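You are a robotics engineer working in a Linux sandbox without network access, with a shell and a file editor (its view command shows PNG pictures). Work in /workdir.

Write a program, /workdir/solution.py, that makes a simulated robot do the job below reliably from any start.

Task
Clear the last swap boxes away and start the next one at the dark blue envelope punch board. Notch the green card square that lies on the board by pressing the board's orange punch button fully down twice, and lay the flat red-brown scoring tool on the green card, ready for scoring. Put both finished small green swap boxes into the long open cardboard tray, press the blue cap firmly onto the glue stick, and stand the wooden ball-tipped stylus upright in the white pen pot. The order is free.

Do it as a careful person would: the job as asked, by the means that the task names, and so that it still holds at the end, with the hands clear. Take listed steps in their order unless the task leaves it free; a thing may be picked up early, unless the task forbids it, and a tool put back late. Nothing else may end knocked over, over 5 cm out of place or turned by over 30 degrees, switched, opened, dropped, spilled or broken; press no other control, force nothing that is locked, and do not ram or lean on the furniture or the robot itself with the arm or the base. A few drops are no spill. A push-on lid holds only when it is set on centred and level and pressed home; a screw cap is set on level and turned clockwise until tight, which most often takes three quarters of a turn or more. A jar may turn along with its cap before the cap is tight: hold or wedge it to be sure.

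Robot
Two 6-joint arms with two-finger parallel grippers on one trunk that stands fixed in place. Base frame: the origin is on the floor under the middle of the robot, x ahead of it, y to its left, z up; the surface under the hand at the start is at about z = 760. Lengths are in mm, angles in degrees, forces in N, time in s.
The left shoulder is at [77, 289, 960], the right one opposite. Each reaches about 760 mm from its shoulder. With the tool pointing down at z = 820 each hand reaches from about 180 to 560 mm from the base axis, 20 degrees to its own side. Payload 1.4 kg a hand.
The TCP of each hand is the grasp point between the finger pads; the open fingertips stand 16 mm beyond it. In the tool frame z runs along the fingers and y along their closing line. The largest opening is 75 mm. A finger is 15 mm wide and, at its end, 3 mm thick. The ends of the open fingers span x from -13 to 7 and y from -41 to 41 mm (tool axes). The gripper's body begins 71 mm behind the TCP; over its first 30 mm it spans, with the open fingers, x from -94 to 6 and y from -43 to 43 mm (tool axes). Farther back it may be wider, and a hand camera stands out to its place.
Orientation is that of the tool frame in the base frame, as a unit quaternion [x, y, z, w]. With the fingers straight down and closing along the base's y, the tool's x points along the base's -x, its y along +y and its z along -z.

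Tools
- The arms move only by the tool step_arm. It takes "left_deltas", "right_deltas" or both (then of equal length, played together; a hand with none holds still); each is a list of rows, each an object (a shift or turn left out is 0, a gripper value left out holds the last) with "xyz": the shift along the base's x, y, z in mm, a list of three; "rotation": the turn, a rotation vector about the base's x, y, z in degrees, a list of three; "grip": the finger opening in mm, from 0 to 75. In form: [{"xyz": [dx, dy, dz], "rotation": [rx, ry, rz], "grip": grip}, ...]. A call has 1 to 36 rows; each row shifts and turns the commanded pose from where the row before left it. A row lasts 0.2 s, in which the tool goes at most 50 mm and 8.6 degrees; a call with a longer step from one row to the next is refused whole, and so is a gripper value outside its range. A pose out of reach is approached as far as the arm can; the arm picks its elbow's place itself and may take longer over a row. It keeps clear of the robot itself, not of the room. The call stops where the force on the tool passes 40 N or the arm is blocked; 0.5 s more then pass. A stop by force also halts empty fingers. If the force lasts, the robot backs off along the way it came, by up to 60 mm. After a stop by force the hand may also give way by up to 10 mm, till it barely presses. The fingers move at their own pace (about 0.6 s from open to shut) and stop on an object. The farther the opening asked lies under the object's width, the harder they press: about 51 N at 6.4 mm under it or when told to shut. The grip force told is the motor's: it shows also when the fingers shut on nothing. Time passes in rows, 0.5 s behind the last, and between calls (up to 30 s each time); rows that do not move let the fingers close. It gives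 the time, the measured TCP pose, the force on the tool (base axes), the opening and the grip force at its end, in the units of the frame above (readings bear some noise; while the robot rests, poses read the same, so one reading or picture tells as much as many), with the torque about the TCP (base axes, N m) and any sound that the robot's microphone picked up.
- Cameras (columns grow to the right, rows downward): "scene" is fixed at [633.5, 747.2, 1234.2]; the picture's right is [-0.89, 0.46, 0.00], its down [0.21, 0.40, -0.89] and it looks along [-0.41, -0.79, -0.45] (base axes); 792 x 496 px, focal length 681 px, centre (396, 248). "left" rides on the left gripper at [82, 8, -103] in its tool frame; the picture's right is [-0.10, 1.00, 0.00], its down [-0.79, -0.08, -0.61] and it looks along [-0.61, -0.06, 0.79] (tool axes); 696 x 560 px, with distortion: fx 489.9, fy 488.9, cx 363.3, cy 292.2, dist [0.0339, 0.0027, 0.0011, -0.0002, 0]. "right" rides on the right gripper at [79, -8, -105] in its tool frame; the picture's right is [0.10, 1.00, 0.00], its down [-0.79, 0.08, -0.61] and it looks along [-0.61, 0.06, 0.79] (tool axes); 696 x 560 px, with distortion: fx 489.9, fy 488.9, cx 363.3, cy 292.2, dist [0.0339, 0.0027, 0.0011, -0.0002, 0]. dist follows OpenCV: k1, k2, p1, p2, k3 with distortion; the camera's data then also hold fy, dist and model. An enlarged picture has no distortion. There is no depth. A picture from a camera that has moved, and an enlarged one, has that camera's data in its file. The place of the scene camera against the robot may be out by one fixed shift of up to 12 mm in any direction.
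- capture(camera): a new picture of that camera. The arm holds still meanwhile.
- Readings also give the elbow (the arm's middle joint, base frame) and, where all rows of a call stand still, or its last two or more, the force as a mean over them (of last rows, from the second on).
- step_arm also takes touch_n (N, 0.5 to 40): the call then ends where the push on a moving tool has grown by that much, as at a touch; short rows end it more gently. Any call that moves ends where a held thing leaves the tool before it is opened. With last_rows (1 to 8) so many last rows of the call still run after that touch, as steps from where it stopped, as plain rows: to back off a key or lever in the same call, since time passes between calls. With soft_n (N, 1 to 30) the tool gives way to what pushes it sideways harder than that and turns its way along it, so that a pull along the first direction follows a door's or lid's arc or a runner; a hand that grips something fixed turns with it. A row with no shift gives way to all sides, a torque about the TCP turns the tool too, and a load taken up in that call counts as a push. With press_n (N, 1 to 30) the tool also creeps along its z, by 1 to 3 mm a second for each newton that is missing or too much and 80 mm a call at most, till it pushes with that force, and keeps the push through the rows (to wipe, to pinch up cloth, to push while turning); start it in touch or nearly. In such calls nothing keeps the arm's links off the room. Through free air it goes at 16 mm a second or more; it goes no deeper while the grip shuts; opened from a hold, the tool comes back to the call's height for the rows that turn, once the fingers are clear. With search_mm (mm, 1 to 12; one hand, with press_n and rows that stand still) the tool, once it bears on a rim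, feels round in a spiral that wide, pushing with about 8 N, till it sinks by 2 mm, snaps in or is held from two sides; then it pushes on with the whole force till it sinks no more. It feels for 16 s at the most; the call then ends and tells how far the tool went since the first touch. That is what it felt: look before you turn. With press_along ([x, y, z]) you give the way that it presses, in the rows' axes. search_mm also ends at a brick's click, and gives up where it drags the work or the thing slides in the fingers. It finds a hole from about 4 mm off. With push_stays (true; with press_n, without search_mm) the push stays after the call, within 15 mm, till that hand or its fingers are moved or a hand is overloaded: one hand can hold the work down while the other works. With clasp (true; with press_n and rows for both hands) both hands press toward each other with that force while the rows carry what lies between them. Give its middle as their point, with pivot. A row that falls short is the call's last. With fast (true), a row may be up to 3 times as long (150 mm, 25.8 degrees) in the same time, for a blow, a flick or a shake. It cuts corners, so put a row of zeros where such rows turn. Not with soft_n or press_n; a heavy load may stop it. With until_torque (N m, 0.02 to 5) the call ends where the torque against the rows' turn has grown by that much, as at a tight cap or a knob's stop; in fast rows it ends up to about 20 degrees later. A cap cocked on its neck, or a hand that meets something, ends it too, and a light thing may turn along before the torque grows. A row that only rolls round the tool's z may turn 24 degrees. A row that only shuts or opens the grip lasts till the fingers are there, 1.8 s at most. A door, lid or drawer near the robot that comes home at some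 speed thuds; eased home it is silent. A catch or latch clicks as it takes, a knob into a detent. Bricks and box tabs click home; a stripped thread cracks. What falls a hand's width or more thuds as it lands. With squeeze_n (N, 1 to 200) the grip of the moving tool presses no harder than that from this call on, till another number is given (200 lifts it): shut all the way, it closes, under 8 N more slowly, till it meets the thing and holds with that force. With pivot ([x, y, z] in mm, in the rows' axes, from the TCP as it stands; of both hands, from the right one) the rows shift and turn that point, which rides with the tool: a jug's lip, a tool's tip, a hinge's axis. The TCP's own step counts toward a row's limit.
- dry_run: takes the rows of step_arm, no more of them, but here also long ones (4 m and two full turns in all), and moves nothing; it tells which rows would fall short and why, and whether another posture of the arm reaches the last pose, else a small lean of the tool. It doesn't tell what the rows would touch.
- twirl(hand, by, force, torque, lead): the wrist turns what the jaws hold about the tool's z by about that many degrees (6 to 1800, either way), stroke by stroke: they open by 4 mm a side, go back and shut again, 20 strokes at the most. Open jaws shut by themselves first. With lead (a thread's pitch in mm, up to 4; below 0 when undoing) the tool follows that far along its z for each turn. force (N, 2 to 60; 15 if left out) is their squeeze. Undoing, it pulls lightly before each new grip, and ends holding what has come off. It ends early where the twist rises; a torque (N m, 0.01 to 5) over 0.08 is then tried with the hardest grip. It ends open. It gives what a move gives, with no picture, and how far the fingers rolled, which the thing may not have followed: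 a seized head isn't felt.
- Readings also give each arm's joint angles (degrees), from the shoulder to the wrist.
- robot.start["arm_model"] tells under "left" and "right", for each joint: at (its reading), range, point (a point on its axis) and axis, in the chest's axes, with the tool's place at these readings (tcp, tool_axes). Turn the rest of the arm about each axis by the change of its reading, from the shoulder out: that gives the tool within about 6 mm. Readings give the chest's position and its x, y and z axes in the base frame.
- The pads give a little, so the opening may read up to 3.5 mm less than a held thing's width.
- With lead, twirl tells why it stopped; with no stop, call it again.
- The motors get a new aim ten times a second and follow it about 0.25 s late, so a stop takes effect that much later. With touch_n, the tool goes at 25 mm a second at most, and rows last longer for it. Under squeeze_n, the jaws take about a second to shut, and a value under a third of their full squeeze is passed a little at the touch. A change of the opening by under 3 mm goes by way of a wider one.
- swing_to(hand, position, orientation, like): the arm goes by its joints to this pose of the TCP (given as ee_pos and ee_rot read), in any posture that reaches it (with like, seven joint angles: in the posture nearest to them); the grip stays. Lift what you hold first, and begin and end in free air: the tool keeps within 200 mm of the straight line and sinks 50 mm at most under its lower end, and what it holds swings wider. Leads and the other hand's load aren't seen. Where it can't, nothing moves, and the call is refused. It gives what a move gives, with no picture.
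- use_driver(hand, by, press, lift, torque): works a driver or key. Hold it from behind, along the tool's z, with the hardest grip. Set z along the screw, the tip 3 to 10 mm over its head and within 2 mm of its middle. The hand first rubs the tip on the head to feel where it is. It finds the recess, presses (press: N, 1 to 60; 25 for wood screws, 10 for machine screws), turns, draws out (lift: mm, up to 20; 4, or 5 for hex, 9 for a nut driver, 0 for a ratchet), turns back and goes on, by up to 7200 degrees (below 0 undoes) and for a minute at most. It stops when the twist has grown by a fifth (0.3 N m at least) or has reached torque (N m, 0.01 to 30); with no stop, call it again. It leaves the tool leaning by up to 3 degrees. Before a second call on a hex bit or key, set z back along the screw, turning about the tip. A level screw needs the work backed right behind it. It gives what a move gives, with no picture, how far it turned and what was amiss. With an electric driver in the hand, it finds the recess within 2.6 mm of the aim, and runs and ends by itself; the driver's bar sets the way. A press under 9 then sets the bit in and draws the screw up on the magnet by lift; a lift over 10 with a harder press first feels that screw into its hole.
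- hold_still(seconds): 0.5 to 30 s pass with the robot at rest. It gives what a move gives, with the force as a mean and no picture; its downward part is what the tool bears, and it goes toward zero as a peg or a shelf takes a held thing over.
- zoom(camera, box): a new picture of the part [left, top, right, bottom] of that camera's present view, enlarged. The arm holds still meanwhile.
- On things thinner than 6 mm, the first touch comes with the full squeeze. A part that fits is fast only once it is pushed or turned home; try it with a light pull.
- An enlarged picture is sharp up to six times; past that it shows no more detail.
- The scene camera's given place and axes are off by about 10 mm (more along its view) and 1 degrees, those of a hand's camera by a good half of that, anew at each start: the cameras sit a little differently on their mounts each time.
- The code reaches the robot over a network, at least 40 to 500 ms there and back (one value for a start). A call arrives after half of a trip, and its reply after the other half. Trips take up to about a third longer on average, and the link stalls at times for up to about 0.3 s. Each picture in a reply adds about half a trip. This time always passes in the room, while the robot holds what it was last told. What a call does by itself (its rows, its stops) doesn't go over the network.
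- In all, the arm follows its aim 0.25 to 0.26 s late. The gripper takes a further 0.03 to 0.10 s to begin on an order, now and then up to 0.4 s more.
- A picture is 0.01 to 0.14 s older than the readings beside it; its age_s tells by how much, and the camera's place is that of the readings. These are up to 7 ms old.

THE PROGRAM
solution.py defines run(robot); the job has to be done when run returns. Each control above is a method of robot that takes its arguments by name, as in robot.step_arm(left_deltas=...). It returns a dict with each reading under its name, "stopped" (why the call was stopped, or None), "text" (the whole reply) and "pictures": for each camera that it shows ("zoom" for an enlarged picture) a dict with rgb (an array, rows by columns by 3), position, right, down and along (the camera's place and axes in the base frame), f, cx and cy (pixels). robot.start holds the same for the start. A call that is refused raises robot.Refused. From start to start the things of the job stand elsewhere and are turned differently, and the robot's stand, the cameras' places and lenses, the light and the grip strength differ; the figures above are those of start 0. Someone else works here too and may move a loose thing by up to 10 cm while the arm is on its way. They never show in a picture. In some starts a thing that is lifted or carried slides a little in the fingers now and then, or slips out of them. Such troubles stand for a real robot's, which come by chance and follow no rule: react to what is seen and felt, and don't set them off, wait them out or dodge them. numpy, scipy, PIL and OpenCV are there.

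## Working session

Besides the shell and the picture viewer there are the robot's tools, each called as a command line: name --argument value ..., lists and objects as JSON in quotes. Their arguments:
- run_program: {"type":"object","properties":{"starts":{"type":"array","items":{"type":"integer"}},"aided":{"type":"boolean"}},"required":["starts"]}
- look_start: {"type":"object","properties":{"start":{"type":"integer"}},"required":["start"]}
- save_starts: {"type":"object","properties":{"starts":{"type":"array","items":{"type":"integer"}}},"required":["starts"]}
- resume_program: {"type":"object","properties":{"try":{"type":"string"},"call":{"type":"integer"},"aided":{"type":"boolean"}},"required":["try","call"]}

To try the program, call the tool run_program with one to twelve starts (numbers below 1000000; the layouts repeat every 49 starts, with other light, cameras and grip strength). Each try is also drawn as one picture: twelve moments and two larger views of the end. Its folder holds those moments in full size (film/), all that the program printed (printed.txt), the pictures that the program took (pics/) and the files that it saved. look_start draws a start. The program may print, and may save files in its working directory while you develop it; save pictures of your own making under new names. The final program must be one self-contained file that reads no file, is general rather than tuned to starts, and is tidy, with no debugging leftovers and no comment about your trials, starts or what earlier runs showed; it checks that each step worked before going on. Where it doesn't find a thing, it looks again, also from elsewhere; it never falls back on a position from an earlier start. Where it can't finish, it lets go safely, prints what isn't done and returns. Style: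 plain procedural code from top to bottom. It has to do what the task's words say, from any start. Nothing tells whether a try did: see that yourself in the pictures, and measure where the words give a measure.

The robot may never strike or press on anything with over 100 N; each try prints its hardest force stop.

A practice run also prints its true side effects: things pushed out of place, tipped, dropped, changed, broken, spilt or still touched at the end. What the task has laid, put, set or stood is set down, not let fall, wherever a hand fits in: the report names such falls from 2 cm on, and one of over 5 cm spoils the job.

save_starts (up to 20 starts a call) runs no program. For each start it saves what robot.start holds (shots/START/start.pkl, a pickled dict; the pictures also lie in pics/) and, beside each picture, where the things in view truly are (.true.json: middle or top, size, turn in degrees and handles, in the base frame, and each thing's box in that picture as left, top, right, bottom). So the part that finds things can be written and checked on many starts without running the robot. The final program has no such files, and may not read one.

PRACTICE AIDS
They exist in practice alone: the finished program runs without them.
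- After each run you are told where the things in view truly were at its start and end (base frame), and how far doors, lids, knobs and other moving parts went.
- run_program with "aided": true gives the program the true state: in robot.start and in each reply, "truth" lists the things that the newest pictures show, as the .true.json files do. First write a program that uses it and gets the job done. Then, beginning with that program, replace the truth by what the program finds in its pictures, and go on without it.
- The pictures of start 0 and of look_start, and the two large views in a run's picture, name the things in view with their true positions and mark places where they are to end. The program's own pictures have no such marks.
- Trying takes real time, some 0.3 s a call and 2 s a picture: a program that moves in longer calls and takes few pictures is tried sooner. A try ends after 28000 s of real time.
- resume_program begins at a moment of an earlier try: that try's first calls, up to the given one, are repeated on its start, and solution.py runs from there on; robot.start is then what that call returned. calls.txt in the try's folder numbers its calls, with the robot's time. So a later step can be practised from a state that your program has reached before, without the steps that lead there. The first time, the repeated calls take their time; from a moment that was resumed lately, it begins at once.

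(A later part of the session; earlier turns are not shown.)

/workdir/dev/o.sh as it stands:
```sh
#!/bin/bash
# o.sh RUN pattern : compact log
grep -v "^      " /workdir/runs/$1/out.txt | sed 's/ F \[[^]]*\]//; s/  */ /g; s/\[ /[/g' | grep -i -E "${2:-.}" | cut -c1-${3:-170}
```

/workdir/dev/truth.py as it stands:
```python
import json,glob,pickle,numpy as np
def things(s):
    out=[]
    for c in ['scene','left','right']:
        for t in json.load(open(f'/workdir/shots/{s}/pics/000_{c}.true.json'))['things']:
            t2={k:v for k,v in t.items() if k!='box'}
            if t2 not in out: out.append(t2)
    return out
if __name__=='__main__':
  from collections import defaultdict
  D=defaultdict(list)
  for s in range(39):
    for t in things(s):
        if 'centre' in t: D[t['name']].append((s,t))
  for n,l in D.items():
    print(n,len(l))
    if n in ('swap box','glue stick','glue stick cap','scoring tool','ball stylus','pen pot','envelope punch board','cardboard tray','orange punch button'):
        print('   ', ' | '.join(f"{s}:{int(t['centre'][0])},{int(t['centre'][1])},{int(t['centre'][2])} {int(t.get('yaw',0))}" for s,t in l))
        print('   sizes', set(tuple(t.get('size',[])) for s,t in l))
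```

run_program --starts '[156,197,199,201,207,222,224,227,230,231]'

```text
start 156: the program ran to its end; ended at 530 s after 327 calls; force stops 0; side effects: none; picture: runs/056_start156/film.png
truly, at the start (base frame, mm): orange punch button middle [399.0, 50.0, 787.0], slid to -0.0 (shut 0.0, open 8.0); swap box middle [549.0, 215.0, 773.0], turned -90.0 degrees; cardboard tray top [373.0, 297.0, 764.0], turned -91.0 degrees; swap box middle [549.0, 125.0, 773.0], turned -90.0 degrees; glue stick middle [549.0, 15.0, 804.0], turned -90.0 degrees; scoring tool middle [340.0, -168.0, 763.0], turned 104.0 degrees; card square middle [335.0, 50.0, 768.0]; ball stylus middle [474.0, -328.0, 764.0], turned 95.0 degrees; pen pot top [439.0, -183.0, 764.0], turned 90.0 degrees; pen pot middle [439.0, -183.0, 809.0], turned 90.0 degrees; envelope punch board middle [341.0, 49.0, 771.0], turned -90.0 degrees; glue stick cap middle [550.0, -70.0, 778.0], turned -90.0 degrees; cardboard tray middle [373.0, 297.0, 774.0], turned -91.0 degrees; circle punch lever middle [547.0, -276.0, 802.0], turned to -0.0 degrees (shut 0.0, open 7.0); circle punch middle [554.0, -275.0, 775.0], turned -86.0 degrees; heart punch lever middle [554.0, -384.0, 803.0], turned to -0.0 degrees (shut 0.0, open 7.0)
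truly, at the end (base frame, mm): orange punch button middle [400.0, 50.0, 787.0], slid to -0.0 (shut 0.0, open 8.0); swap box middle [371.0, 253.0, 773.0], turned 168.0 degrees; cardboard tray top [373.0, 297.0, 764.0], turned -91.0 degrees; swap box middle [376.0, 344.0, 773.0], turned -41.0 degrees; glue stick middle [549.0, 15.0, 804.0], turned -90.0 degrees; scoring tool middle [330.0, 51.0, 771.0], turned 59.0 degrees; card square middle [335.0, 50.0, 768.0]; ball stylus middle [453.0, -205.0, 817.0], turned -63.0 degrees; pen pot top [440.0, -184.0, 764.0], turned 90.0 degrees; pen pot middle [440.0, -184.0, 809.0], turned 90.0 degrees; cardboard tray middle [373.0, 297.0, 774.0], turned -91.0 degrees; envelope punch board middle [341.0, 49.0, 771.0], turned -90.0 degrees; circle punch lever middle [547.0, -276.0, 802.0], turned to -0.0 degrees (shut 0.0, open 7.0); circle punch middle [554.0, -275.0, 775.0], turned -86.0 degrees; heart punch lever middle [554.0, -384.0, 803.0], turned to -0.0 degrees (shut 0.0, open 7.0); glue stick cap middle [549.0, 15.0, 838.0], turned -71.0 degrees
truly, parts that move: orange punch button slides from 0 (shut) to 8 (open) mm: -0 at the start, -0 to 8 on the way, -0 at the end; circle punch lever turns from 0 (shut) to 7 (open) degrees: -0 at the start, -0 to -0 on the way, -0 at the end; heart punch lever turns from 0 (shut) to 7 (open) degrees: -0 at the start, -0 to -0 on the way, -0 at the end; flower embosser lever turns from 0 (shut) to 7 (open) degrees: -0 at the start, -0 to -0 on the way, -0 at the end; kitchen scale tare button slides from 0 (shut) to 2 (open) mm: -0 at the start, -0 to -0 on the way, -0 at the end
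cal [335.9  49.8  -0.  104.2] 0.57 [1.1 1.1 1.2] [9, 9]
cal [335.9  49.8  -0.  104.2] 0.6 [1.1 1.2 1.2] [9, 9]

start 197: the program ran to its end; ended at 490 s after 302 calls; force stops 0; side effects: none; picture: runs/056_start197/film.png
truly, at the start (base frame, mm): orange punch button middle [399.0, 50.0, 787.0], slid to -0.0 (shut 0.0, open 8.0); swap box middle [549.0, 215.0, 773.0], turned -90.0 degrees; cardboard tray top [339.0, 327.0, 764.0], turned 48.0 degrees; swap box middle [549.0, 125.0, 773.0], turned -90.0 degrees; glue stick middle [549.0, 15.0, 804.0], turned -90.0 degrees; scoring tool middle [321.0, -171.0, 763.0], turned -46.0 degrees; card square middle [335.0, 50.0, 768.0]; ball stylus middle [345.0, -312.0, 764.0], turned -28.0 degrees; pen pot top [440.0, -145.0, 764.0], turned -90.0 degrees; pen pot middle [440.0, -145.0, 809.0], turned -90.0 degrees; envelope punch board middle [341.0, 49.0, 771.0], turned -90.0 degrees; cardboard tray middle [339.0, 327.0, 774.0], turned 48.0 degrees; glue stick cap middle [550.0, -70.0, 778.0], turned -90.0 degrees; circle punch lever middle [547.0, -276.0, 802.0], turned to -0.0 degrees (shut 0.0, open 7.0); card square middle [554.0, 386.0, 763.0]; circle punch middle [553.0, -275.0, 775.0], turned -86.0 degrees
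truly, at the end (base frame, mm): orange punch button middle [400.0, 50.0, 787.0], slid to -0.0 (shut 0.0, open 8.0); swap box middle [368.0, 362.0, 773.0], turned -152.0 degrees; cardboard tray top [339.0, 327.0, 764.0], turned 48.0 degrees; swap box middle [308.0, 296.0, 773.0], turned -72.0 degrees; glue stick middle [549.0, 15.0, 804.0], turned -90.0 degrees; scoring tool middle [332.0, 52.0, 771.0], turned 59.0 degrees; card square middle [335.0, 50.0, 768.0]; ball stylus middle [453.0, -165.0, 817.0], turned 134.0 degrees; pen pot top [440.0, -146.0, 764.0], turned -91.0 degrees; cardboard tray middle [339.0, 327.0, 774.0], turned 48.0 degrees; pen pot middle [440.0, -146.0, 809.0], turned -91.0 degrees; envelope punch board middle [341.0, 49.0, 771.0], turned -90.0 degrees; circle punch lever middle [547.0, -276.0, 802.0], turned to -0.0 degrees (shut 0.0, open 7.0); circle punch middle [553.0, -275.0, 775.0], turned -86.0 degrees; heart punch lever middle [554.0, -385.0, 803.0], turned to -0.0 degrees (shut 0.0, open 7.0); glue stick cap middle [549.0, 15.0, 838.0], turned -89.0 degrees
truly, parts that move: orange punch button slides from 0 (shut) to 8 (open) mm: -0 at the start, -0 to 8 on the way, -0 at the end; circle punch lever turns from 0 (shut) to 7 (open) degrees: -0 at the start, -0 to -0 on the way, -0 at the end; flower embosser lever turns from 0 (shut) to 7 (open) degrees: -0 at the start, -0 to -0 on the way, -0 at the end; heart punch lever turns from 0 (shut) to 7 (open) degrees: -0 at the start, -0 to -0 on the way, -0 at the end; kitchen scale tare button slides from 0 (shut) to 2 (open) mm: -0 at the start, -0 to -0 on the way, -0 at the end
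cal [335.3  51.    0.  104.3] 0.67 [0.9 0.9 1.2] [9, 9]
cal [335.3  51.    0.  104.3] 0.67 [0.9 0.9 1.1] [9, 9]

start 199: the program ran to its end; ended at 419 s after 283 calls; force stops 0; side effects: none; picture: runs/056_start199/film.png
truly, at the start (base frame, mm): orange punch button middle [399.0, 50.0, 787.0], slid to -0.0 (shut 0.0, open 8.0); swap box middle [549.0, 215.0, 773.0], turned -90.0 degrees; cardboard tray top [354.0, 415.0, 764.0], turned -91.0 degrees; swap box middle [549.0, 125.0, 773.0], turned -90.0 degrees; glue stick middle [549.0, 15.0, 804.0], turned -90.0 degrees; scoring tool middle [218.0, -155.0, 763.0], turned 96.0 degrees; card square middle [335.0, 50.0, 768.0]; ball stylus middle [323.0, -248.0, 764.0], turned 175.0 degrees; pen pot top [416.0, -164.0, 764.0], turned 112.0 degrees; pen pot middle [416.0, -164.0, 809.0], turned 112.0 degrees; envelope punch board middle [341.0, 49.0, 771.0], turned -90.0 degrees; glue stick cap middle [550.0, -70.0, 778.0], turned -90.0 degrees; circle punch lever middle [547.0, -276.0, 802.0], turned to -0.0 degrees (shut 0.0, open 7.0); cardboard tray middle [354.0, 415.0, 774.0], turned -91.0 degrees; circle punch middle [553.0, -275.0, 775.0], turned -86.0 degrees; heart punch lever middle [554.0, -385.0, 803.0], turned to -0.0 degrees (shut 0.0, open 7.0)
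truly, at the end (base frame, mm): orange punch button middle [400.0, 50.0, 787.0], slid to -0.0 (shut 0.0, open 8.0); swap box middle [355.0, 457.0, 773.0], turned -41.0 degrees; cardboard tray top [354.0, 415.0, 764.0], turned -91.0 degrees; swap box middle [354.0, 369.0, 773.0], turned -41.0 degrees; glue stick middle [550.0, 15.0, 804.0], turned -90.0 degrees; scoring tool middle [333.0, 48.0, 771.0], turned 118.0 degrees; card square middle [335.0, 50.0, 768.0]; ball stylus middle [438.0, -155.0, 816.0], turned -164.0 degrees; pen pot top [419.0, -163.0, 764.0], turned 112.0 degrees; pen pot middle [419.0, -163.0, 809.0], turned 112.0 degrees; cardboard tray middle [354.0, 415.0, 774.0], turned -91.0 degrees; envelope punch board middle [341.0, 49.0, 771.0], turned -90.0 degrees; circle punch lever middle [547.0, -276.0, 802.0], turned to -0.0 degrees (shut 0.0, open 7.0); circle punch middle [553.0, -275.0, 775.0], turned -86.0 degrees; heart punch lever middle [554.0, -385.0, 803.0], turned to -0.0 degrees (shut 0.0, open 7.0); glue stick cap middle [550.0, 15.0, 838.0], turned -61.0 degrees
truly, parts that move: orange punch button slides from 0 (shut) to 8 (open) mm: -0 at the start, -0 to 8 on the way, -0 at the end; circle punch lever turns from 0 (shut) to 7 (open) degrees: -0 at the start, -0 to -0 on the way, -0 at the end; heart punch lever turns from 0 (shut) to 7 (open) degrees: -0 at the start, -0 to -0 on the way, -0 at the end; flower embosser lever turns from 0 (shut) to 7 (open) degrees: -0 at the start, -0 to -0 on the way, -0 at the end; kitchen scale tare button slides from 0 (shut) to 2 (open) mm: -0 at the start, -0 to -0 on the way, -0 at the end; green ink pad lid turns from 0 (shut) to 180 (open) degrees: -0 at the start, -0 to -0 on the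 way, -0 at the end
cal [337.5  49.6  -0.2 104.2] 0.58 [0.8 0.9 1.1] [9, 9]
cal [337.6  49.6  -0.2 104.3] 0.58 [0.8 0.9 1. ] [9, 9]

start 201: the program ran to its end; ended at 427 s after 277 calls; force stops 0; side effects: none; picture: runs/056_start201/film.png
truly, at the start (base frame, mm): orange punch button middle [449.0, 100.0, 787.0], slid to -0.0 (shut 0.0, open 8.0); swap box middle [599.0, 265.0, 773.0], turned -90.0 degrees; cardboard tray top [398.0, 390.0, 764.0], turned -128.0 degrees; swap box middle [599.0, 175.0, 773.0], turned -90.0 degrees; glue stick middle [599.0, 65.0, 804.0], turned -90.0 degrees; scoring tool middle [283.0, -154.0, 763.0], turned -135.0 degrees; card square middle [385.0, 100.0, 768.0]; ball stylus middle [391.0, -316.0, 764.0], turned 144.0 degrees; pen pot top [490.0, -95.0, 764.0], turned -90.0 degrees; envelope punch board middle [391.0, 99.0, 771.0], turned -90.0 degrees; cardboard tray middle [398.0, 390.0, 774.0], turned -128.0 degrees; pen pot middle [490.0, -95.0, 809.0], turned -90.0 degrees; card square middle [604.0, 436.0, 763.0]; glue stick cap middle [600.0, -20.0, 778.0], turned -90.0 degrees; circle punch lever middle [597.0, -226.0, 802.0], turned to -0.0 degrees (shut 0.0, open 7.0); craft mat middle [681.0, 415.0, 761.0], turned -86.0 degrees
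truly, at the end (base frame, mm): orange punch button middle [450.0, 100.0, 787.0], slid to -0.0 (shut 0.0, open 8.0); swap box middle [371.0, 355.0, 773.0], turned -69.0 degrees; cardboard tray top [399.0, 390.0, 764.0], turned -128.0 degrees; swap box middle [424.0, 424.0, 773.0], turned -69.0 degrees; glue stick middle [599.0, 65.0, 804.0], turned -90.0 degrees; scoring tool middle [382.0, 101.0, 771.0], turned 98.0 degrees; card square middle [385.0, 100.0, 768.0]; ball stylus middle [488.0, -91.0, 806.0], turned -160.0 degrees; pen pot top [490.0, -95.0, 764.0], turned -90.0 degrees; envelope punch board middle [391.0, 99.0, 771.0], turned -90.0 degrees; cardboard tray middle [399.0, 390.0, 774.0], turned -128.0 degrees; pen pot middle [490.0, -95.0, 809.0], turned -90.0 degrees; circle punch lever middle [597.0, -226.0, 802.0], turned to -0.0 degrees (shut 0.0, open 7.0); heart punch lever middle [604.0, -335.0, 803.0], turned to -0.0 degrees (shut 0.0, open 7.0); glue stick cap middle [599.0, 65.0, 838.0], turned -91.0 degrees; circle punch middle [603.0, -225.0, 775.0], turned -86.0 degrees
truly, parts that move: orange punch button slides from 0 (shut) to 8 (open) mm: -0 at the start, -0 to 8 on the way, -0 at the end; circle punch lever turns from 0 (shut) to 7 (open) degrees: -0 at the start, -0 to -0 on the way, -0 at the end; heart punch lever turns from 0 (shut) to 7 (open) degrees: -0 at the start, -0 to -0 on the way, -0 at the end; green ink pad lid turns from 0 (shut) to 180 (open) degrees: -0 at the start, -0 to -0 on the way, -0 at the end; flower embosser lever turns from 0 (shut) to 7 (open) degrees: -0 at the start, -0 to -0 on the way, -0 at the end; kitchen scale tare button slides from 0 (shut) to 2 (open) mm: -0 at the start, -0 to -0 on the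 way, -0 at the end
cal [387.8  96.9  -0.  104.3] 0.67 [1.1 1.2 1.7] [9, 9]
cal [387.8  96.9  -0.  104.3] 0.67 [1.1 1.2 1.7] [9, 9]

start 207: the program ran to its end; ended at 525 s after 267 calls; force stops 0; side effects: none; picture: runs/056_start207/film.png
truly, at the start (base frame, mm): orange punch button middle [349.0, 50.0, 787.0], slid to -0.0 (shut 0.0, open 8.0); swap box middle [499.0, 215.0, 773.0], turned -90.0 degrees; swap box middle [499.0, 125.0, 773.0], turned -90.0 degrees; glue stick middle [499.0, 15.0, 804.0], turned -90.0 degrees; scoring tool middle [271.0, -174.0, 763.0], turned -112.0 degrees; card square middle [285.0, 50.0, 768.0]; ball stylus middle [224.0, -261.0, 764.0], turned 165.0 degrees; pen pot top [390.0, -145.0, 764.0], turned -90.0 degrees; pen pot middle [390.0, -145.0, 809.0], turned -90.0 degrees; envelope punch board middle [291.0, 49.0, 771.0], turned -90.0 degrees; glue stick cap middle [500.0, -70.0, 778.0], turned -90.0 degrees; cardboard tray middle [293.0, 332.0, 774.0], turned -121.0 degrees; circle punch lever middle [497.0, -276.0, 802.0], turned to -0.0 degrees (shut 0.0, open 7.0); circle punch middle [504.0, -275.0, 775.0], turned -86.0 degrees; heart punch lever middle [504.0, -384.0, 803.0], turned to -0.0 degrees (shut 0.0, open 7.0); grid paper pad middle [599.0, 35.0, 762.0], turned -86.0 degrees
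truly, at the end (base frame, mm): orange punch button middle [350.0, 50.0, 787.0], slid to -0.0 (shut 0.0, open 8.0); swap box middle [313.0, 371.0, 773.0], turned -51.0 degrees; swap box middle [267.0, 295.0, 773.0], turned -71.0 degrees; glue stick middle [499.0, 15.0, 804.0], turned -90.0 degrees; scoring tool middle [282.0, 50.0, 771.0], turned -122.0 degrees; card square middle [285.0, 50.0, 768.0]; ball stylus middle [416.0, -133.0, 817.0], turned -163.0 degrees; pen pot top [395.0, -142.0, 764.0], turned -90.0 degrees; pen pot middle [395.0, -142.0, 809.0], turned -90.0 degrees; cardboard tray middle [293.0, 332.0, 774.0], turned -121.0 degrees; circle punch lever middle [497.0, -276.0, 802.0], turned to -0.0 degrees (shut 0.0, open 7.0); envelope punch board middle [291.0, 49.0, 771.0], turned -90.0 degrees; circle punch middle [504.0, -275.0, 775.0], turned -86.0 degrees; heart punch lever middle [504.0, -384.0, 803.0], turned to -0.0 degrees (shut 0.0, open 7.0); glue stick cap middle [499.0, 15.0, 838.0], turned -90.0 degrees; card square middle [504.0, 386.0, 763.0]
truly, parts that move: orange punch button slides from 0 (shut) to 8 (open) mm: -0 at the start, -0 to 8 on the way, -0 at the end; circle punch lever turns from 0 (shut) to 7 (open) degrees: -0 at the start, -0 to -0 on the way, -0 at the end; heart punch lever turns from 0 (shut) to 7 (open) degrees: -0 at the start, -0 to -0 on the way, -0 at the end; flower embosser lever turns from 0 (shut) to 7 (open) degrees: -0 at the start, -0 to -0 on the way, -0 at the end; kitchen scale tare button slides from 0 (shut) to 2 (open) mm: -0 at the start, -0 to -0 on the way, -0 at the end; green ink pad lid turns from 0 (shut) to 180 (open) degrees: -0 at the start, -0 to -0 on the way, -0 at the end
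cal [285.1  51.7  -0.2 104.1] 0.65 [0.8 0.9 0.9] [9, 9]
cal [285.2  51.6  -0.2 104.1] 0.65 [0.8 0.9 0.9] [9, 9]

start 222: the program ran to its end; ended at 521 s after 305 calls; force stops 1, the hardest at 40 N; side effects: none; picture: runs/056_start222/film.png
truly, at the start (base frame, mm): orange punch button middle [449.0, 100.0, 787.0], slid to -0.0 (shut 0.0, open 8.0); swap box middle [599.0, 265.0, 773.0], turned -90.0 degrees; cardboard tray top [381.0, 368.0, 764.0], turned -96.0 degrees; swap box middle [599.0, 175.0, 773.0], turned -90.0 degrees; glue stick middle [599.0, 65.0, 804.0], turned -90.0 degrees; scoring tool middle [277.0, -107.0, 763.0], turned 96.0 degrees; card square middle [385.0, 100.0, 768.0]; ball stylus middle [427.0, -294.0, 764.0], turned 42.0 degrees; pen pot top [480.0, -152.0, 764.0], turned 160.0 degrees; envelope punch board middle [391.0, 99.0, 771.0], turned -90.0 degrees; pen pot middle [480.0, -152.0, 809.0], turned 160.0 degrees; cardboard tray middle [381.0, 368.0, 774.0], turned -96.0 degrees; circle punch lever middle [597.0, -226.0, 802.0], turned to -0.0 degrees (shut 0.0, open 7.0); glue stick cap middle [600.0, -20.0, 778.0], turned -90.0 degrees; circle punch middle [603.0, -225.0, 775.0], turned -86.0 degrees; heart punch lever middle [604.0, -335.0, 803.0], turned to -0.0 degrees (shut 0.0, open 7.0)
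truly, at the end (base frame, mm): orange punch button middle [450.0, 100.0, 787.0], slid to -0.0 (shut 0.0, open 8.0); swap box middle [388.0, 412.0, 773.0], turned -46.0 degrees; cardboard tray top [381.0, 368.0, 764.0], turned -96.0 degrees; swap box middle [381.0, 324.0, 773.0], turned -45.0 degrees; glue stick middle [598.0, 65.0, 804.0], turned -90.0 degrees; scoring tool middle [376.0, 104.0, 771.0], turned 108.0 degrees; card square middle [385.0, 100.0, 768.0]; ball stylus middle [494.0, -171.0, 817.0], turned 142.0 degrees; pen pot top [480.0, -152.0, 764.0], turned 160.0 degrees; pen pot middle [480.0, -152.0, 809.0], turned 160.0 degrees; cardboard tray middle [381.0, 368.0, 774.0], turned -96.0 degrees; envelope punch board middle [391.0, 99.0, 771.0], turned -90.0 degrees; circle punch lever middle [597.0, -226.0, 802.0], turned to -0.0 degrees (shut 0.0, open 7.0); heart punch lever middle [604.0, -335.0, 803.0], turned to -0.0 degrees (shut 0.0, open 7.0); glue stick cap middle [598.0, 65.0, 838.0], turned -79.0 degrees; circle punch middle [603.0, -225.0, 775.0], turned -86.0 degrees
truly, parts that move: orange punch button slides from 0 (shut) to 8 (open) mm: -0 at the start, -0 to 8 on the way, -0 at the end; circle punch lever turns from 0 (shut) to 7 (open) degrees: -0 at the start, -0 to -0 on the way, -0 at the end; heart punch lever turns from 0 (shut) to 7 (open) degrees: -0 at the start, -0 to -0 on the way, -0 at the end; flower embosser lever turns from 0 (shut) to 7 (open) degrees: -0 at the start, -0 to -0 on the way, -0 at the end
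cal [382.9 101.5   0.1 104.3] 0.59 [0.8 0.9 1. ] [9, 9]
cal [383.  101.5   0.1 104.3] 0.56 [0.8 0.9 1. ] [9, 9]

start 224: the program ran to its end; ended at 445 s after 275 calls; force stops 1, the hardest at 40 N; side effects: none; picture: runs/056_start224/film.png
truly, at the start (base frame, mm): orange punch button middle [399.0, 50.0, 787.0], slid to -0.0 (shut 0.0, open 8.0); swap box middle [549.0, 215.0, 773.0], turned -90.0 degrees; cardboard tray top [304.0, 402.0, 764.0], turned -20.0 degrees; swap box middle [549.0, 125.0, 773.0], turned -90.0 degrees; glue stick middle [549.0, 15.0, 804.0], turned -90.0 degrees; scoring tool middle [261.0, -217.0, 763.0], turned 98.0 degrees; card square middle [335.0, 50.0, 768.0]; ball stylus middle [381.0, -272.0, 764.0], turned -43.0 degrees; pen pot top [339.0, -178.0, 764.0], turned -180.0 degrees; envelope punch board middle [341.0, 49.0, 771.0], turned -90.0 degrees; pen pot middle [339.0, -178.0, 809.0], turned -180.0 degrees; cardboard tray middle [304.0, 402.0, 774.0], turned -20.0 degrees; glue stick cap middle [550.0, -70.0, 778.0], turned -90.0 degrees; circle punch lever middle [547.0, -276.0, 802.0], turned to -0.0 degrees (shut 0.0, open 7.0); grid paper pad middle [649.0, 35.0, 762.0], turned -86.0 degrees; card square middle [554.0, 386.0, 763.0]
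truly, at the end (base frame, mm): orange punch button middle [400.0, 50.0, 787.0], slid to -0.0 (shut 0.0, open 8.0); swap box middle [345.0, 386.0, 773.0], turned -179.0 degrees; cardboard tray top [304.0, 402.0, 764.0], turned -20.0 degrees; swap box middle [262.0, 418.0, 773.0], turned -109.0 degrees; glue stick middle [550.0, 15.0, 804.0], turned -90.0 degrees; scoring tool middle [336.0, 50.0, 771.0], turned -70.0 degrees; card square middle [341.0, 51.0, 768.0]; ball stylus middle [359.0, -158.0, 817.0], turned 51.0 degrees; pen pot top [343.0, -176.0, 764.0], turned 180.0 degrees; pen pot middle [343.0, -176.0, 809.0], turned 180.0 degrees; cardboard tray middle [304.0, 402.0, 774.0], turned -20.0 degrees; envelope punch board middle [341.0, 49.0, 771.0], turned -90.0 degrees; circle punch lever middle [547.0, -276.0, 802.0], turned to -0.0 degrees (shut 0.0, open 7.0); circle punch middle [553.0, -275.0, 775.0], turned -86.0 degrees; heart punch lever middle [554.0, -385.0, 803.0], turned to -0.0 degrees (shut 0.0, open 7.0); glue stick cap middle [550.0, 15.0, 838.0], turned -91.0 degrees
truly, parts that move: orange punch button slides from 0 (shut) to 8 (open) mm: -0 at the start, -0 to 8 on the way, -0 at the end; circle punch lever turns from 0 (shut) to 7 (open) degrees: -0 at the start, -0 to -0 on the way, -0 at the end; heart punch lever turns from 0 (shut) to 7 (open) degrees: -0 at the start, -0 to -0 on the way, -0 at the end; flower embosser lever turns from 0 (shut) to 7 (open) degrees: -0 at the start, -0 to -0 on the way, -0 at the end; kitchen scale tare button slides from 0 (shut) to 2 (open) mm: -0 at the start, -0 to -0 on the way, -0 at the end; green ink pad lid turns from 0 (shut) to 180 (open) degrees: -0 at the start, -0 to -0 on the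 way, -0 at the end
cal [336.5  50.6  -0.2 104.3] 0.6 [1. 1. 1.] [9, 9]
cal [336.6  50.6  -0.2 104.3] 0.6 [1. 1. 1.] [9, 9]

start 227: the program ran to its end; ended at 578 s after 347 calls; force stops 1, the hardest at 40 N; side effects: none; picture: runs/056_start227/film.png
truly, at the start (base frame, mm): orange punch button middle [349.0, 50.0, 787.0], slid to -0.0 (shut 0.0, open 8.0); swap box middle [499.0, 215.0, 773.0], turned -90.0 degrees; cardboard tray top [301.0, 312.0, 764.0], turned -36.0 degrees; swap box middle [499.0, 125.0, 773.0], turned -90.0 degrees; glue stick middle [499.0, 15.0, 804.0], turned -90.0 degrees; scoring tool middle [221.0, -225.0, 763.0], turned 45.0 degrees; card square middle [285.0, 50.0, 768.0]; ball stylus middle [333.0, -321.0, 764.0], turned -155.0 degrees; pen pot top [390.0, -145.0, 764.0], turned -90.0 degrees; pen pot middle [390.0, -145.0, 809.0], turned -90.0 degrees; envelope punch board middle [291.0, 49.0, 771.0], turned -90.0 degrees; glue stick cap middle [500.0, -70.0, 778.0], turned -90.0 degrees; circle punch lever middle [497.0, -276.0, 802.0], turned to -0.0 degrees (shut 0.0, open 7.0); circle punch middle [503.0, -275.0, 775.0], turned -86.0 degrees; cardboard tray middle [301.0, 312.0, 774.0], turned -36.0 degrees; heart punch lever middle [504.0, -385.0, 803.0], turned to -0.0 degrees (shut 0.0, open 7.0)
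truly, at the end (base frame, mm): orange punch button middle [350.0, 50.0, 787.0], slid to -0.0 (shut 0.0, open 8.0); swap box middle [334.0, 285.0, 773.0], turned -16.0 degrees; cardboard tray top [301.0, 312.0, 764.0], turned -36.0 degrees; swap box middle [262.0, 338.0, 773.0], turned -86.0 degrees; glue stick middle [497.0, 14.0, 804.0], turned -91.0 degrees; scoring tool middle [278.0, 51.0, 771.0], turned 58.0 degrees; card square middle [285.0, 50.0, 768.0]; ball stylus middle [402.0, -164.0, 817.0], turned 133.0 degrees; pen pot top [390.0, -145.0, 764.0], turned -90.0 degrees; pen pot middle [390.0, -145.0, 809.0], turned -90.0 degrees; cardboard tray middle [301.0, 312.0, 774.0], turned -36.0 degrees; circle punch lever middle [497.0, -276.0, 802.0], turned to -0.0 degrees (shut 0.0, open 7.0); envelope punch board middle [291.0, 49.0, 771.0], turned -90.0 degrees; circle punch middle [503.0, -275.0, 775.0], turned -86.0 degrees; heart punch lever middle [504.0, -385.0, 803.0], turned to -0.0 degrees (shut 0.0, open 7.0); glue stick cap middle [497.0, 14.0, 838.0], turned -39.0 degrees
truly, parts that move: orange punch button slides from 0 (shut) to 8 (open) mm: -0 at the start, -0 to 8 on the way, -0 at the end; circle punch lever turns from 0 (shut) to 7 (open) degrees: -0 at the start, -0 to -0 on the way, -0 at the end; heart punch lever turns from 0 (shut) to 7 (open) degrees: -0 at the start, -0 to -0 on the way, -0 at the end; flower embosser lever turns from 0 (shut) to 7 (open) degrees: -0 at the start, -0 to -0 on the way, -0 at the end; kitchen scale tare button slides from 0 (shut) to 2 (open) mm: -0 at the start, -0 to -0 on the way, -0 at the end
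cal [285.9  52.   -0.3 104.1] 0.67 [0.8 0.9 1.1] [9, 8]
cal [285.6  51.9  -0.3 104. ] 0.67 [0.8 0.9 1.1] [9, 9]
move thing: stopped in row 5 (right hand): the held thing left the tool; the commanded pose is now the measured one

start 230: the program ran to its end; ended at 594 s after 298 calls; force stops 1, the hardest at 40 N; side effects: none; picture: runs/056_start230/film.png
truly, at the start (base frame, mm): orange punch button middle [399.0, 50.0, 787.0], slid to -0.0 (shut 0.0, open 8.0); swap box middle [549.0, 215.0, 773.0], turned -90.0 degrees; cardboard tray top [296.0, 332.0, 764.0], turned -174.0 degrees; swap box middle [549.0, 125.0, 773.0], turned -90.0 degrees; glue stick middle [549.0, 15.0, 804.0], turned -90.0 degrees; scoring tool middle [213.0, -185.0, 763.0], turned -96.0 degrees; card square middle [335.0, 50.0, 768.0]; ball stylus middle [444.0, -280.0, 764.0], turned 44.0 degrees; pen pot top [362.0, -179.0, 764.0], turned -97.0 degrees; pen pot middle [362.0, -179.0, 809.0], turned -97.0 degrees; envelope punch board middle [341.0, 49.0, 771.0], turned -90.0 degrees; cardboard tray middle [296.0, 332.0, 774.0], turned -174.0 degrees; glue stick cap middle [550.0, -70.0, 778.0], turned -90.0 degrees; circle punch lever middle [547.0, -276.0, 802.0], turned to -0.0 degrees (shut 0.0, open 7.0); circle punch middle [553.0, -275.0, 775.0], turned -86.0 degrees; card square middle [554.0, 386.0, 763.0]
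truly, at the end (base frame, mm): orange punch button middle [400.0, 50.0, 787.0], slid to -0.0 (shut 0.0, open 8.0); swap box middle [337.0, 338.0, 773.0], turned -174.0 degrees; cardboard tray top [296.0, 332.0, 764.0], turned -174.0 degrees; swap box middle [250.0, 333.0, 773.0], turned -15.0 degrees; glue stick middle [550.0, 15.0, 804.0], turned -90.0 degrees; scoring tool middle [213.0, -185.0, 763.0], turned -96.0 degrees; card square middle [335.0, 50.0, 768.0]; ball stylus middle [374.0, -203.0, 817.0], turned -54.0 degrees; pen pot top [363.0, -182.0, 764.0], turned -99.0 degrees; pen pot middle [363.0, -182.0, 809.0], turned -99.0 degrees; cardboard tray middle [296.0, 332.0, 774.0], turned -174.0 degrees; envelope punch board middle [341.0, 49.0, 771.0], turned -90.0 degrees; circle punch lever middle [547.0, -276.0, 802.0], turned to -0.0 degrees (shut 0.0, open 7.0); circle punch middle [553.0, -275.0, 775.0], turned -86.0 degrees; heart punch lever middle [554.0, -385.0, 803.0], turned to -0.0 degrees (shut 0.0, open 7.0); glue stick cap middle [550.0, 15.0, 838.0], turned -71.0 degrees
truly, parts that move: orange punch button slides from 0 (shut) to 8 (open) mm: -0 at the start, -0 to 8 on the way, -0 at the end; circle punch lever turns from 0 (shut) to 7 (open) degrees: -0 at the start, -0 to -0 on the way, -0 at the end; heart punch lever turns from 0 (shut) to 7 (open) degrees: -0 at the start, -0 to -0 on the way, -0 at the end; flower embosser lever turns from 0 (shut) to 7 (open) degrees: -0 at the start, -0 to -0 on the way, -0 at the end; kitchen scale tare button slides from 0 (shut) to 2 (open) mm: -0 at the start, -0 to -0 on the way, -0 at the end; green ink pad lid turns from 0 (shut) to 180 (open) degrees: -0 at the start, -0 to -0 on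 the way, -0 at the end
cal [332.7  51.2  -0.2 104.3] 0.55 [0.8 1.  1. ] [9, 9]
cal [332.8  51.2  -0.2 104.3] 0.55 [0.8 1.  1. ] [9, 9]
move thing: no hand has room for the tool
move thing: no hand has room for the tool
move thing: no hand has room for the tool
move thing: no hand has room for the tool
move thing: no hand has room for the tool
move thing: no hand has room for the tool
move thing: no hand has room for the tool
move thing: no hand has room for the tool
move thing: no hand has room for the tool
move thing: no hand has room for the tool
Not done: the scoring tool is not on the card

start 231: the program ran to its end; ended at 477 s after 300 calls; force stops 0; side effects: none; picture: runs/056_start231/film.png
truly, at the start (base frame, mm): orange punch button middle [399.0, 100.0, 787.0], slid to -0.0 (shut 0.0, open 8.0); swap box middle [549.0, 265.0, 773.0], turned -90.0 degrees; cardboard tray top [305.0, 348.0, 764.0], turned 24.0 degrees; swap box middle [549.0, 175.0, 773.0], turned -90.0 degrees; glue stick middle [549.0, 65.0, 804.0], turned -90.0 degrees; scoring tool middle [268.0, -178.0, 763.0], turned -149.0 degrees; card square middle [335.0, 100.0, 768.0]; ball stylus middle [358.0, -288.0, 764.0], turned 12.0 degrees; pen pot top [409.0, -105.0, 764.0], turned -94.0 degrees; envelope punch board middle [341.0, 99.0, 771.0], turned -90.0 degrees; pen pot middle [409.0, -105.0, 809.0], turned -94.0 degrees; cardboard tray middle [305.0, 348.0, 774.0], turned 24.0 degrees; circle punch lever middle [547.0, -226.0, 802.0], turned to -0.0 degrees (shut 0.0, open 7.0); glue stick cap middle [550.0, -20.0, 778.0], turned -90.0 degrees; circle punch middle [553.0, -225.0, 775.0], turned -86.0 degrees; heart punch lever middle [554.0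, -335.0, 803.0], turned to -0.0 degrees (shut 0.0, open 7.0)
truly, at the end (base frame, mm): orange punch button middle [400.0, 100.0, 787.0], slid to -0.0 (shut 0.0, open 8.0); swap box middle [344.0, 366.0, 773.0], turned -76.0 degrees; cardboard tray top [305.0, 348.0, 764.0], turned 24.0 degrees; swap box middle [263.0, 330.0, 773.0], turned -36.0 degrees; glue stick middle [549.0, 65.0, 804.0], turned -90.0 degrees; scoring tool middle [332.0, 99.0, 771.0], turned -62.0 degrees; card square middle [335.0, 100.0, 768.0]; ball stylus middle [424.0, -124.0, 817.0], turned 127.0 degrees; pen pot top [410.0, -106.0, 764.0], turned -94.0 degrees; cardboard tray middle [305.0, 348.0, 774.0], turned 24.0 degrees; pen pot middle [410.0, -106.0, 809.0], turned -94.0 degrees; envelope punch board middle [341.0, 99.0, 771.0], turned -90.0 degrees; circle punch lever middle [547.0, -226.0, 802.0], turned to -0.0 degrees (shut 0.0, open 7.0); heart punch lever middle [554.0, -335.0, 803.0], turned to -0.0 degrees (shut 0.0, open 7.0); glue stick cap middle [549.0, 65.0, 838.0], turned -90.0 degrees; circle punch middle [553.0, -225.0, 775.0], turned -86.0 degrees
truly, parts that move: orange punch button slides from 0 (shut) to 8 (open) mm: -0 at the start, -0 to 8 on the way, -0 at the end; circle punch lever turns from 0 (shut) to 7 (open) degrees: -0 at the start, -0 to -0 on the way, -0 at the end; heart punch lever turns from 0 (shut) to 7 (open) degrees: -0 at the start, -0 to -0 on the way, -0 at the end; flower embosser lever turns from 0 (shut) to 7 (open) degrees: -0 at the start, -0 to -0 on the way, -0 at the end; kitchen scale tare button slides from 0 (shut) to 2 (open) mm: -0 at the start, -0 to -0 on the way, -0 at the end
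cal [336.3 101.2  -0.1 104.4] 0.61 [1.  1.1 1.9] [9, 9]
cal [336.3 101.2  -0.1 104.4] 0.62 [1.  1.1 1.9] [9, 9]
```

```bash
cd /workdir; cat dev/t_plan.py dev/mkjob.py dev/wrapper.py; grep -A11 "survey" runs/056_start230/out.txt | cut -c1-120; grep calibrated runs/056_start230/out.txt | cut -c1-700
```

```text
import os,sys,pickle,time; sys.path.insert(0,'/workdir/dev')
from steps import *
from truth import things
from aided import truths
rng=np.random.default_rng(int(sys.argv[1]))
for s in map(int,sys.argv[2:]) if sys.argv[2:] else range(39):
    st=pickle.load(open(f'/workdir/shots/{s}/start.pkl','rb')); job=SimpleNamespace(arms={h:make_arm(st,h) for h in HANDS})
    job.things={}; job.clutter=[]; job.tried=[]
    for n,t in sorted(truths(things(s)),key=lambda x:-x[1].place[1]): job.things[('second box' if 'first box' in job.things else 'first box') if n=='box' else n]=t
    for t in things(s):
        if t['name']=='circle punch' and 'centre' in t: job.clutter=[(t['centre'][0]+dx,t['centre'][1]+dy,25,822) for dx in (-30,0,30) for dy in (0,-109)]
    for a in job.arms.values(): set_errors(a,rng.normal(size=18)*SPREAD)
    out=[]; t0=time.time()
    for n in os.environ.get('N','first box,second box,cap,stylus,tool').split(','):
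        try:
            P=best_plan(job,n); arm,g=P.arm,P.grip
            d=best_way(job,arm,P.goal,P.drops(job,n,g[None])[0],P.hover,P.bonus); sc=rate(job,arm,n,g,HOVER)
            if P.drops is board_drops or sc<float(os.environ.get('B',99)): out.append('RELAY '*(P.drops is board_drops)+'%s %s x%3d y%4d t%3d r%3d a%3d %3.0f >y%4d t%3d %3.0f'%(n[:3],arm.hand[0],g[0],wrap(g[3]+job.things[n].yaw),g[4],g[5],g[6],sc,wrap(d[3]+job.things[P.goal].yaw),d[4],rate(job,arm,P.goal,d,P.hover))+" S%.0f"%P.score)
            if 'box' in n: job.things[n].place=placed(np.array([45*np.sign(d[0]),0,4]),job.things['tray'])
        except (Trouble,KeyError) as e: out.append('%s FAIL %s'%(n[:3],e))
    if out: print(s,*out,'%.0fs'%(time.time()-t0),sep='|')
"""mkjob.py run : things+clutter+arms from the first survey of an unaided run"""
import sys; sys.path.insert(0,'/workdir/dev')
from data import *
from sight import *
run=sys.argv[1]; V=dataset(run)
t=float([l for l in open(f'/workdir/runs/{run}/out.txt') if 'calibrated' in l][0].split()[0])
i=[k for k,v in enumerate(V) if v.rd['time']>t+0.6][0]
job=SimpleNamespace(held=None); take_stock(job,V[i:i+10]); job.arms={v.arm.hand:v.arm for v in V}
pickle.dump(job,open(f'/workdir/ds/job_{run}.pk','wb')); print(job.things)
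import sys,pickle,traceback; sys.path.insert(0,'/workdir/dev')
import steps,numpy as np
from lib import Log
np.set_printoptions(precision=1,suppress=True,linewidth=200)
def run(robot):
    rb=Log(robot)
    try:
        job=steps.run(rb)
        pickle.dump((job.arms,np.zeros(3)),open('arms.pkl','wb'))
    except Exception:
        traceback.print_exc(file=sys.stdout)
    finally:
        rb.save()
128 l survey 
      card [332.5  51.5 768.7] 0 0.83 
      button [395.5  49.  768.7] 0 0.49 
      tray [293.5 334.5 760. ] 6 0.83 
      pot [ 359.5 -178.   760. ] 0 0.53 
      stick [547.5  16.  764. ] 0 0.65 
      cap [547.5 -69.5 764. ] 0 0.61 
      first box [547.  216.5 764. ] 90 0.58 
      second box [546.5 126.5 764. ] 90 0.55 
      tool [ 209.5 -185.   760. ] 265 0.86 
      stylus [ 443.5 -278.   760. ] 45 0.78 257 [363.5 387.5 990.8] F [4.3 0.7 1.7] o 74.9 
137 l sighted button [396.   50.  768.7] [0.5 1.  0. ] 0 0.60 [371.5  66.  874.8] F [-1.6  1.3  0.1] o 0.1 
--
530 l survey 
      card [332.5  51.  768.7] 0 0.82 
      button [395.5  49.  768.7] 0 0.49 
      tray [293.5 335.5 760. ] 6 0.85 
      pot [ 360.  -181.5  760. ] 0 0.52 
      stick [548.  16. 764.] 0 0.69 
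      cap [548.  16. 824.] 0 0.66 
      first box [248. 337. 764.] 164 0.73 
      second box [334.5 341.  764. ] 5 0.71 
      tool [ 209.5 -185.   760. ] 264 0.85 
      stylus [ 360.  -181.5  760. ] 0 0.52 255 [365.4 384.5 987.3] F [3.4 0.  0.3] o 74.7 
530 l TROUBLE move_thing ['tool'] no hand has room for the tool [365.4 384.5 987.3] F [3.4 0.  0.3] o 74.7 
--
584 r survey 
      card [332.5  51.  768.7] 0 0.83 
      button [395.5  49.  768.7] 0 0.49 
      tray [292.5 335.  760. ] 6 0.84 
      pot [ 360. -181.  760.] 0 0.52 
      stick [548.  16. 764.] 0 0.68 
      cap [548.  16. 824.] 0 0.67 
      first box [247.5 336.5 764. ] 164 0.73 
      second box [334.5 340.5 764. ] 5 0.70 
      tool [ 209.5 -186.   760. ] 264 0.85 
      stylus [ 360. -181.  760.] 0 0.52 258 [ 353.  -385.4 1017.1] F [ 4.3 -0.8  2.3] o 74.9 
82 r calibrated [9, 9] [(array([-0. ,  0.5, -0.5,  0.8, -1.3, -1.5]), array([-2.4, -0.8,  1. , -0.2,  0.4,  0.4]), array([ 2.2,  1. , -1.5,  0.4, -1.1,  0.4])), (array([-0. , -0.2, -0.1,  3.9,  0.5,  2.1]), array([-1.9,  4.8, -4.6, -0.5,  0.3,  0.3]), array([15.2, -1. , -2.9, -0.3, -0.4,  0.1]))] [286.8 113.5 898.6] F [-2.9 -4.6 -0.7] o 74.9 
```

```bash
cd /workdir; bash dev/o.sh 056_start201 "stylus|pot|down|eased" 230 | tail -16; bash dev/o.sh 056_start227 "TROUBLE|shut" 230
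```

```text
174 l down 0.41296662706554343 [0. 5.6 18.6 270. 24. 0. 0. 70. 0. ] [421.8 422.6 783. ] o 53.1 
175 l eased [422.2 422.7 783.2] o 53.1 
212 l down 2.997648447963229 [0. 7.5 18.6 270. 24. 0. 0. 70. 0. ] [365.5 351.8 785.6] o 53.1 
213 l eased [366. 351.7 786. ] o 53.1 
269 l eased [-0.7 -1.2 -0.1] [590.3 65.9 846.2] o 24.6 
289 r sighted stylus NO [431.7 -358.7 841.7] o 23.3 
291 r sighted stylus [395.5 -323.5 760. ] [1.5 -0.5 0. ] 0 0.84 [336.6 -327.5 1004.9] o 74.8 
304 r at stylus 2.086595715714907 [425.9 -345.4 781.3] o 22.8 
312 r shut stylus [-34.3 1.4 19.2 180. -12. 7. 0. 23. -0. ] [426.8 -346.1 780.5] o 6.7 
317 r sighted pot [491. -100. 760.] [-2. 0. 0.] 0 0.32 [434.4 -234.6 1025. ] o 6.7 
328 r down -3.0051040497747863 [-39.2 0. 19.2 180. -12. 0. 0. 23. 0. ] [503.5 -94.4 855.2] o 6.6 
329 r eased [503.4 -94.3 855.9] o 6.6 
335 r sighted stylus [491. -100. 760.] [0. 0. 0.] 0 0.32 [417. -140.1 1030.6] o 75.1 
376 l down -1.0565954953610799 [-3.7 0. 16.7 180. 0. 0. 0. 34. 0. ] [383.9 92.9 788.9] o 16.5 
377 l eased [385. 92. 788.6] o 16.5 
179 l shut first box [2. -0. 19.7 180. 0. 0. 0. 52. -0. ] [481.2 196.9 782.6] o 35.4 
222 l shut second box [0. 2.6 20.3 270. 4. 0. 0. 70. -0. ] [497. 130.3 781.1] o 52.9 
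266 r shut cap [-4.3 0.8 27.7 350. 21. 0. 0. 41.5 0. ] [495.1 -68.8 791.8] o 24.2 
329 r shut stylus [2. -0. 16.7 180. 0. 0. 0. 23. -0. ] [329.1 -321. 776.9] o 8.6 
394 l shut stylus [-35.5 0. 18.6 180. -18. 0. 0. 23. -0. ] [305.1 132.2 785.8] o 7.2 
444 r shut tool [14.1 0. 17.4 0. -5. 0. 0. 34. -3. ] [231.2 -212.3 776.3] o 15.0 
446 r TROUBLE move_thing ['tool'] stopped in row 5 (right hand): the held thing left the tool; the commanded pose is now the measured one [232.7 -210.7 836.6] o 0.0 stopped in row 5 (right hand): the held thing left the tool; the 
510 r shut tool [-5.9 0. 17.4 0. -5. 0. 0. 34. -0. ] [225.6 -224.2 776.4] o 16.5 
```

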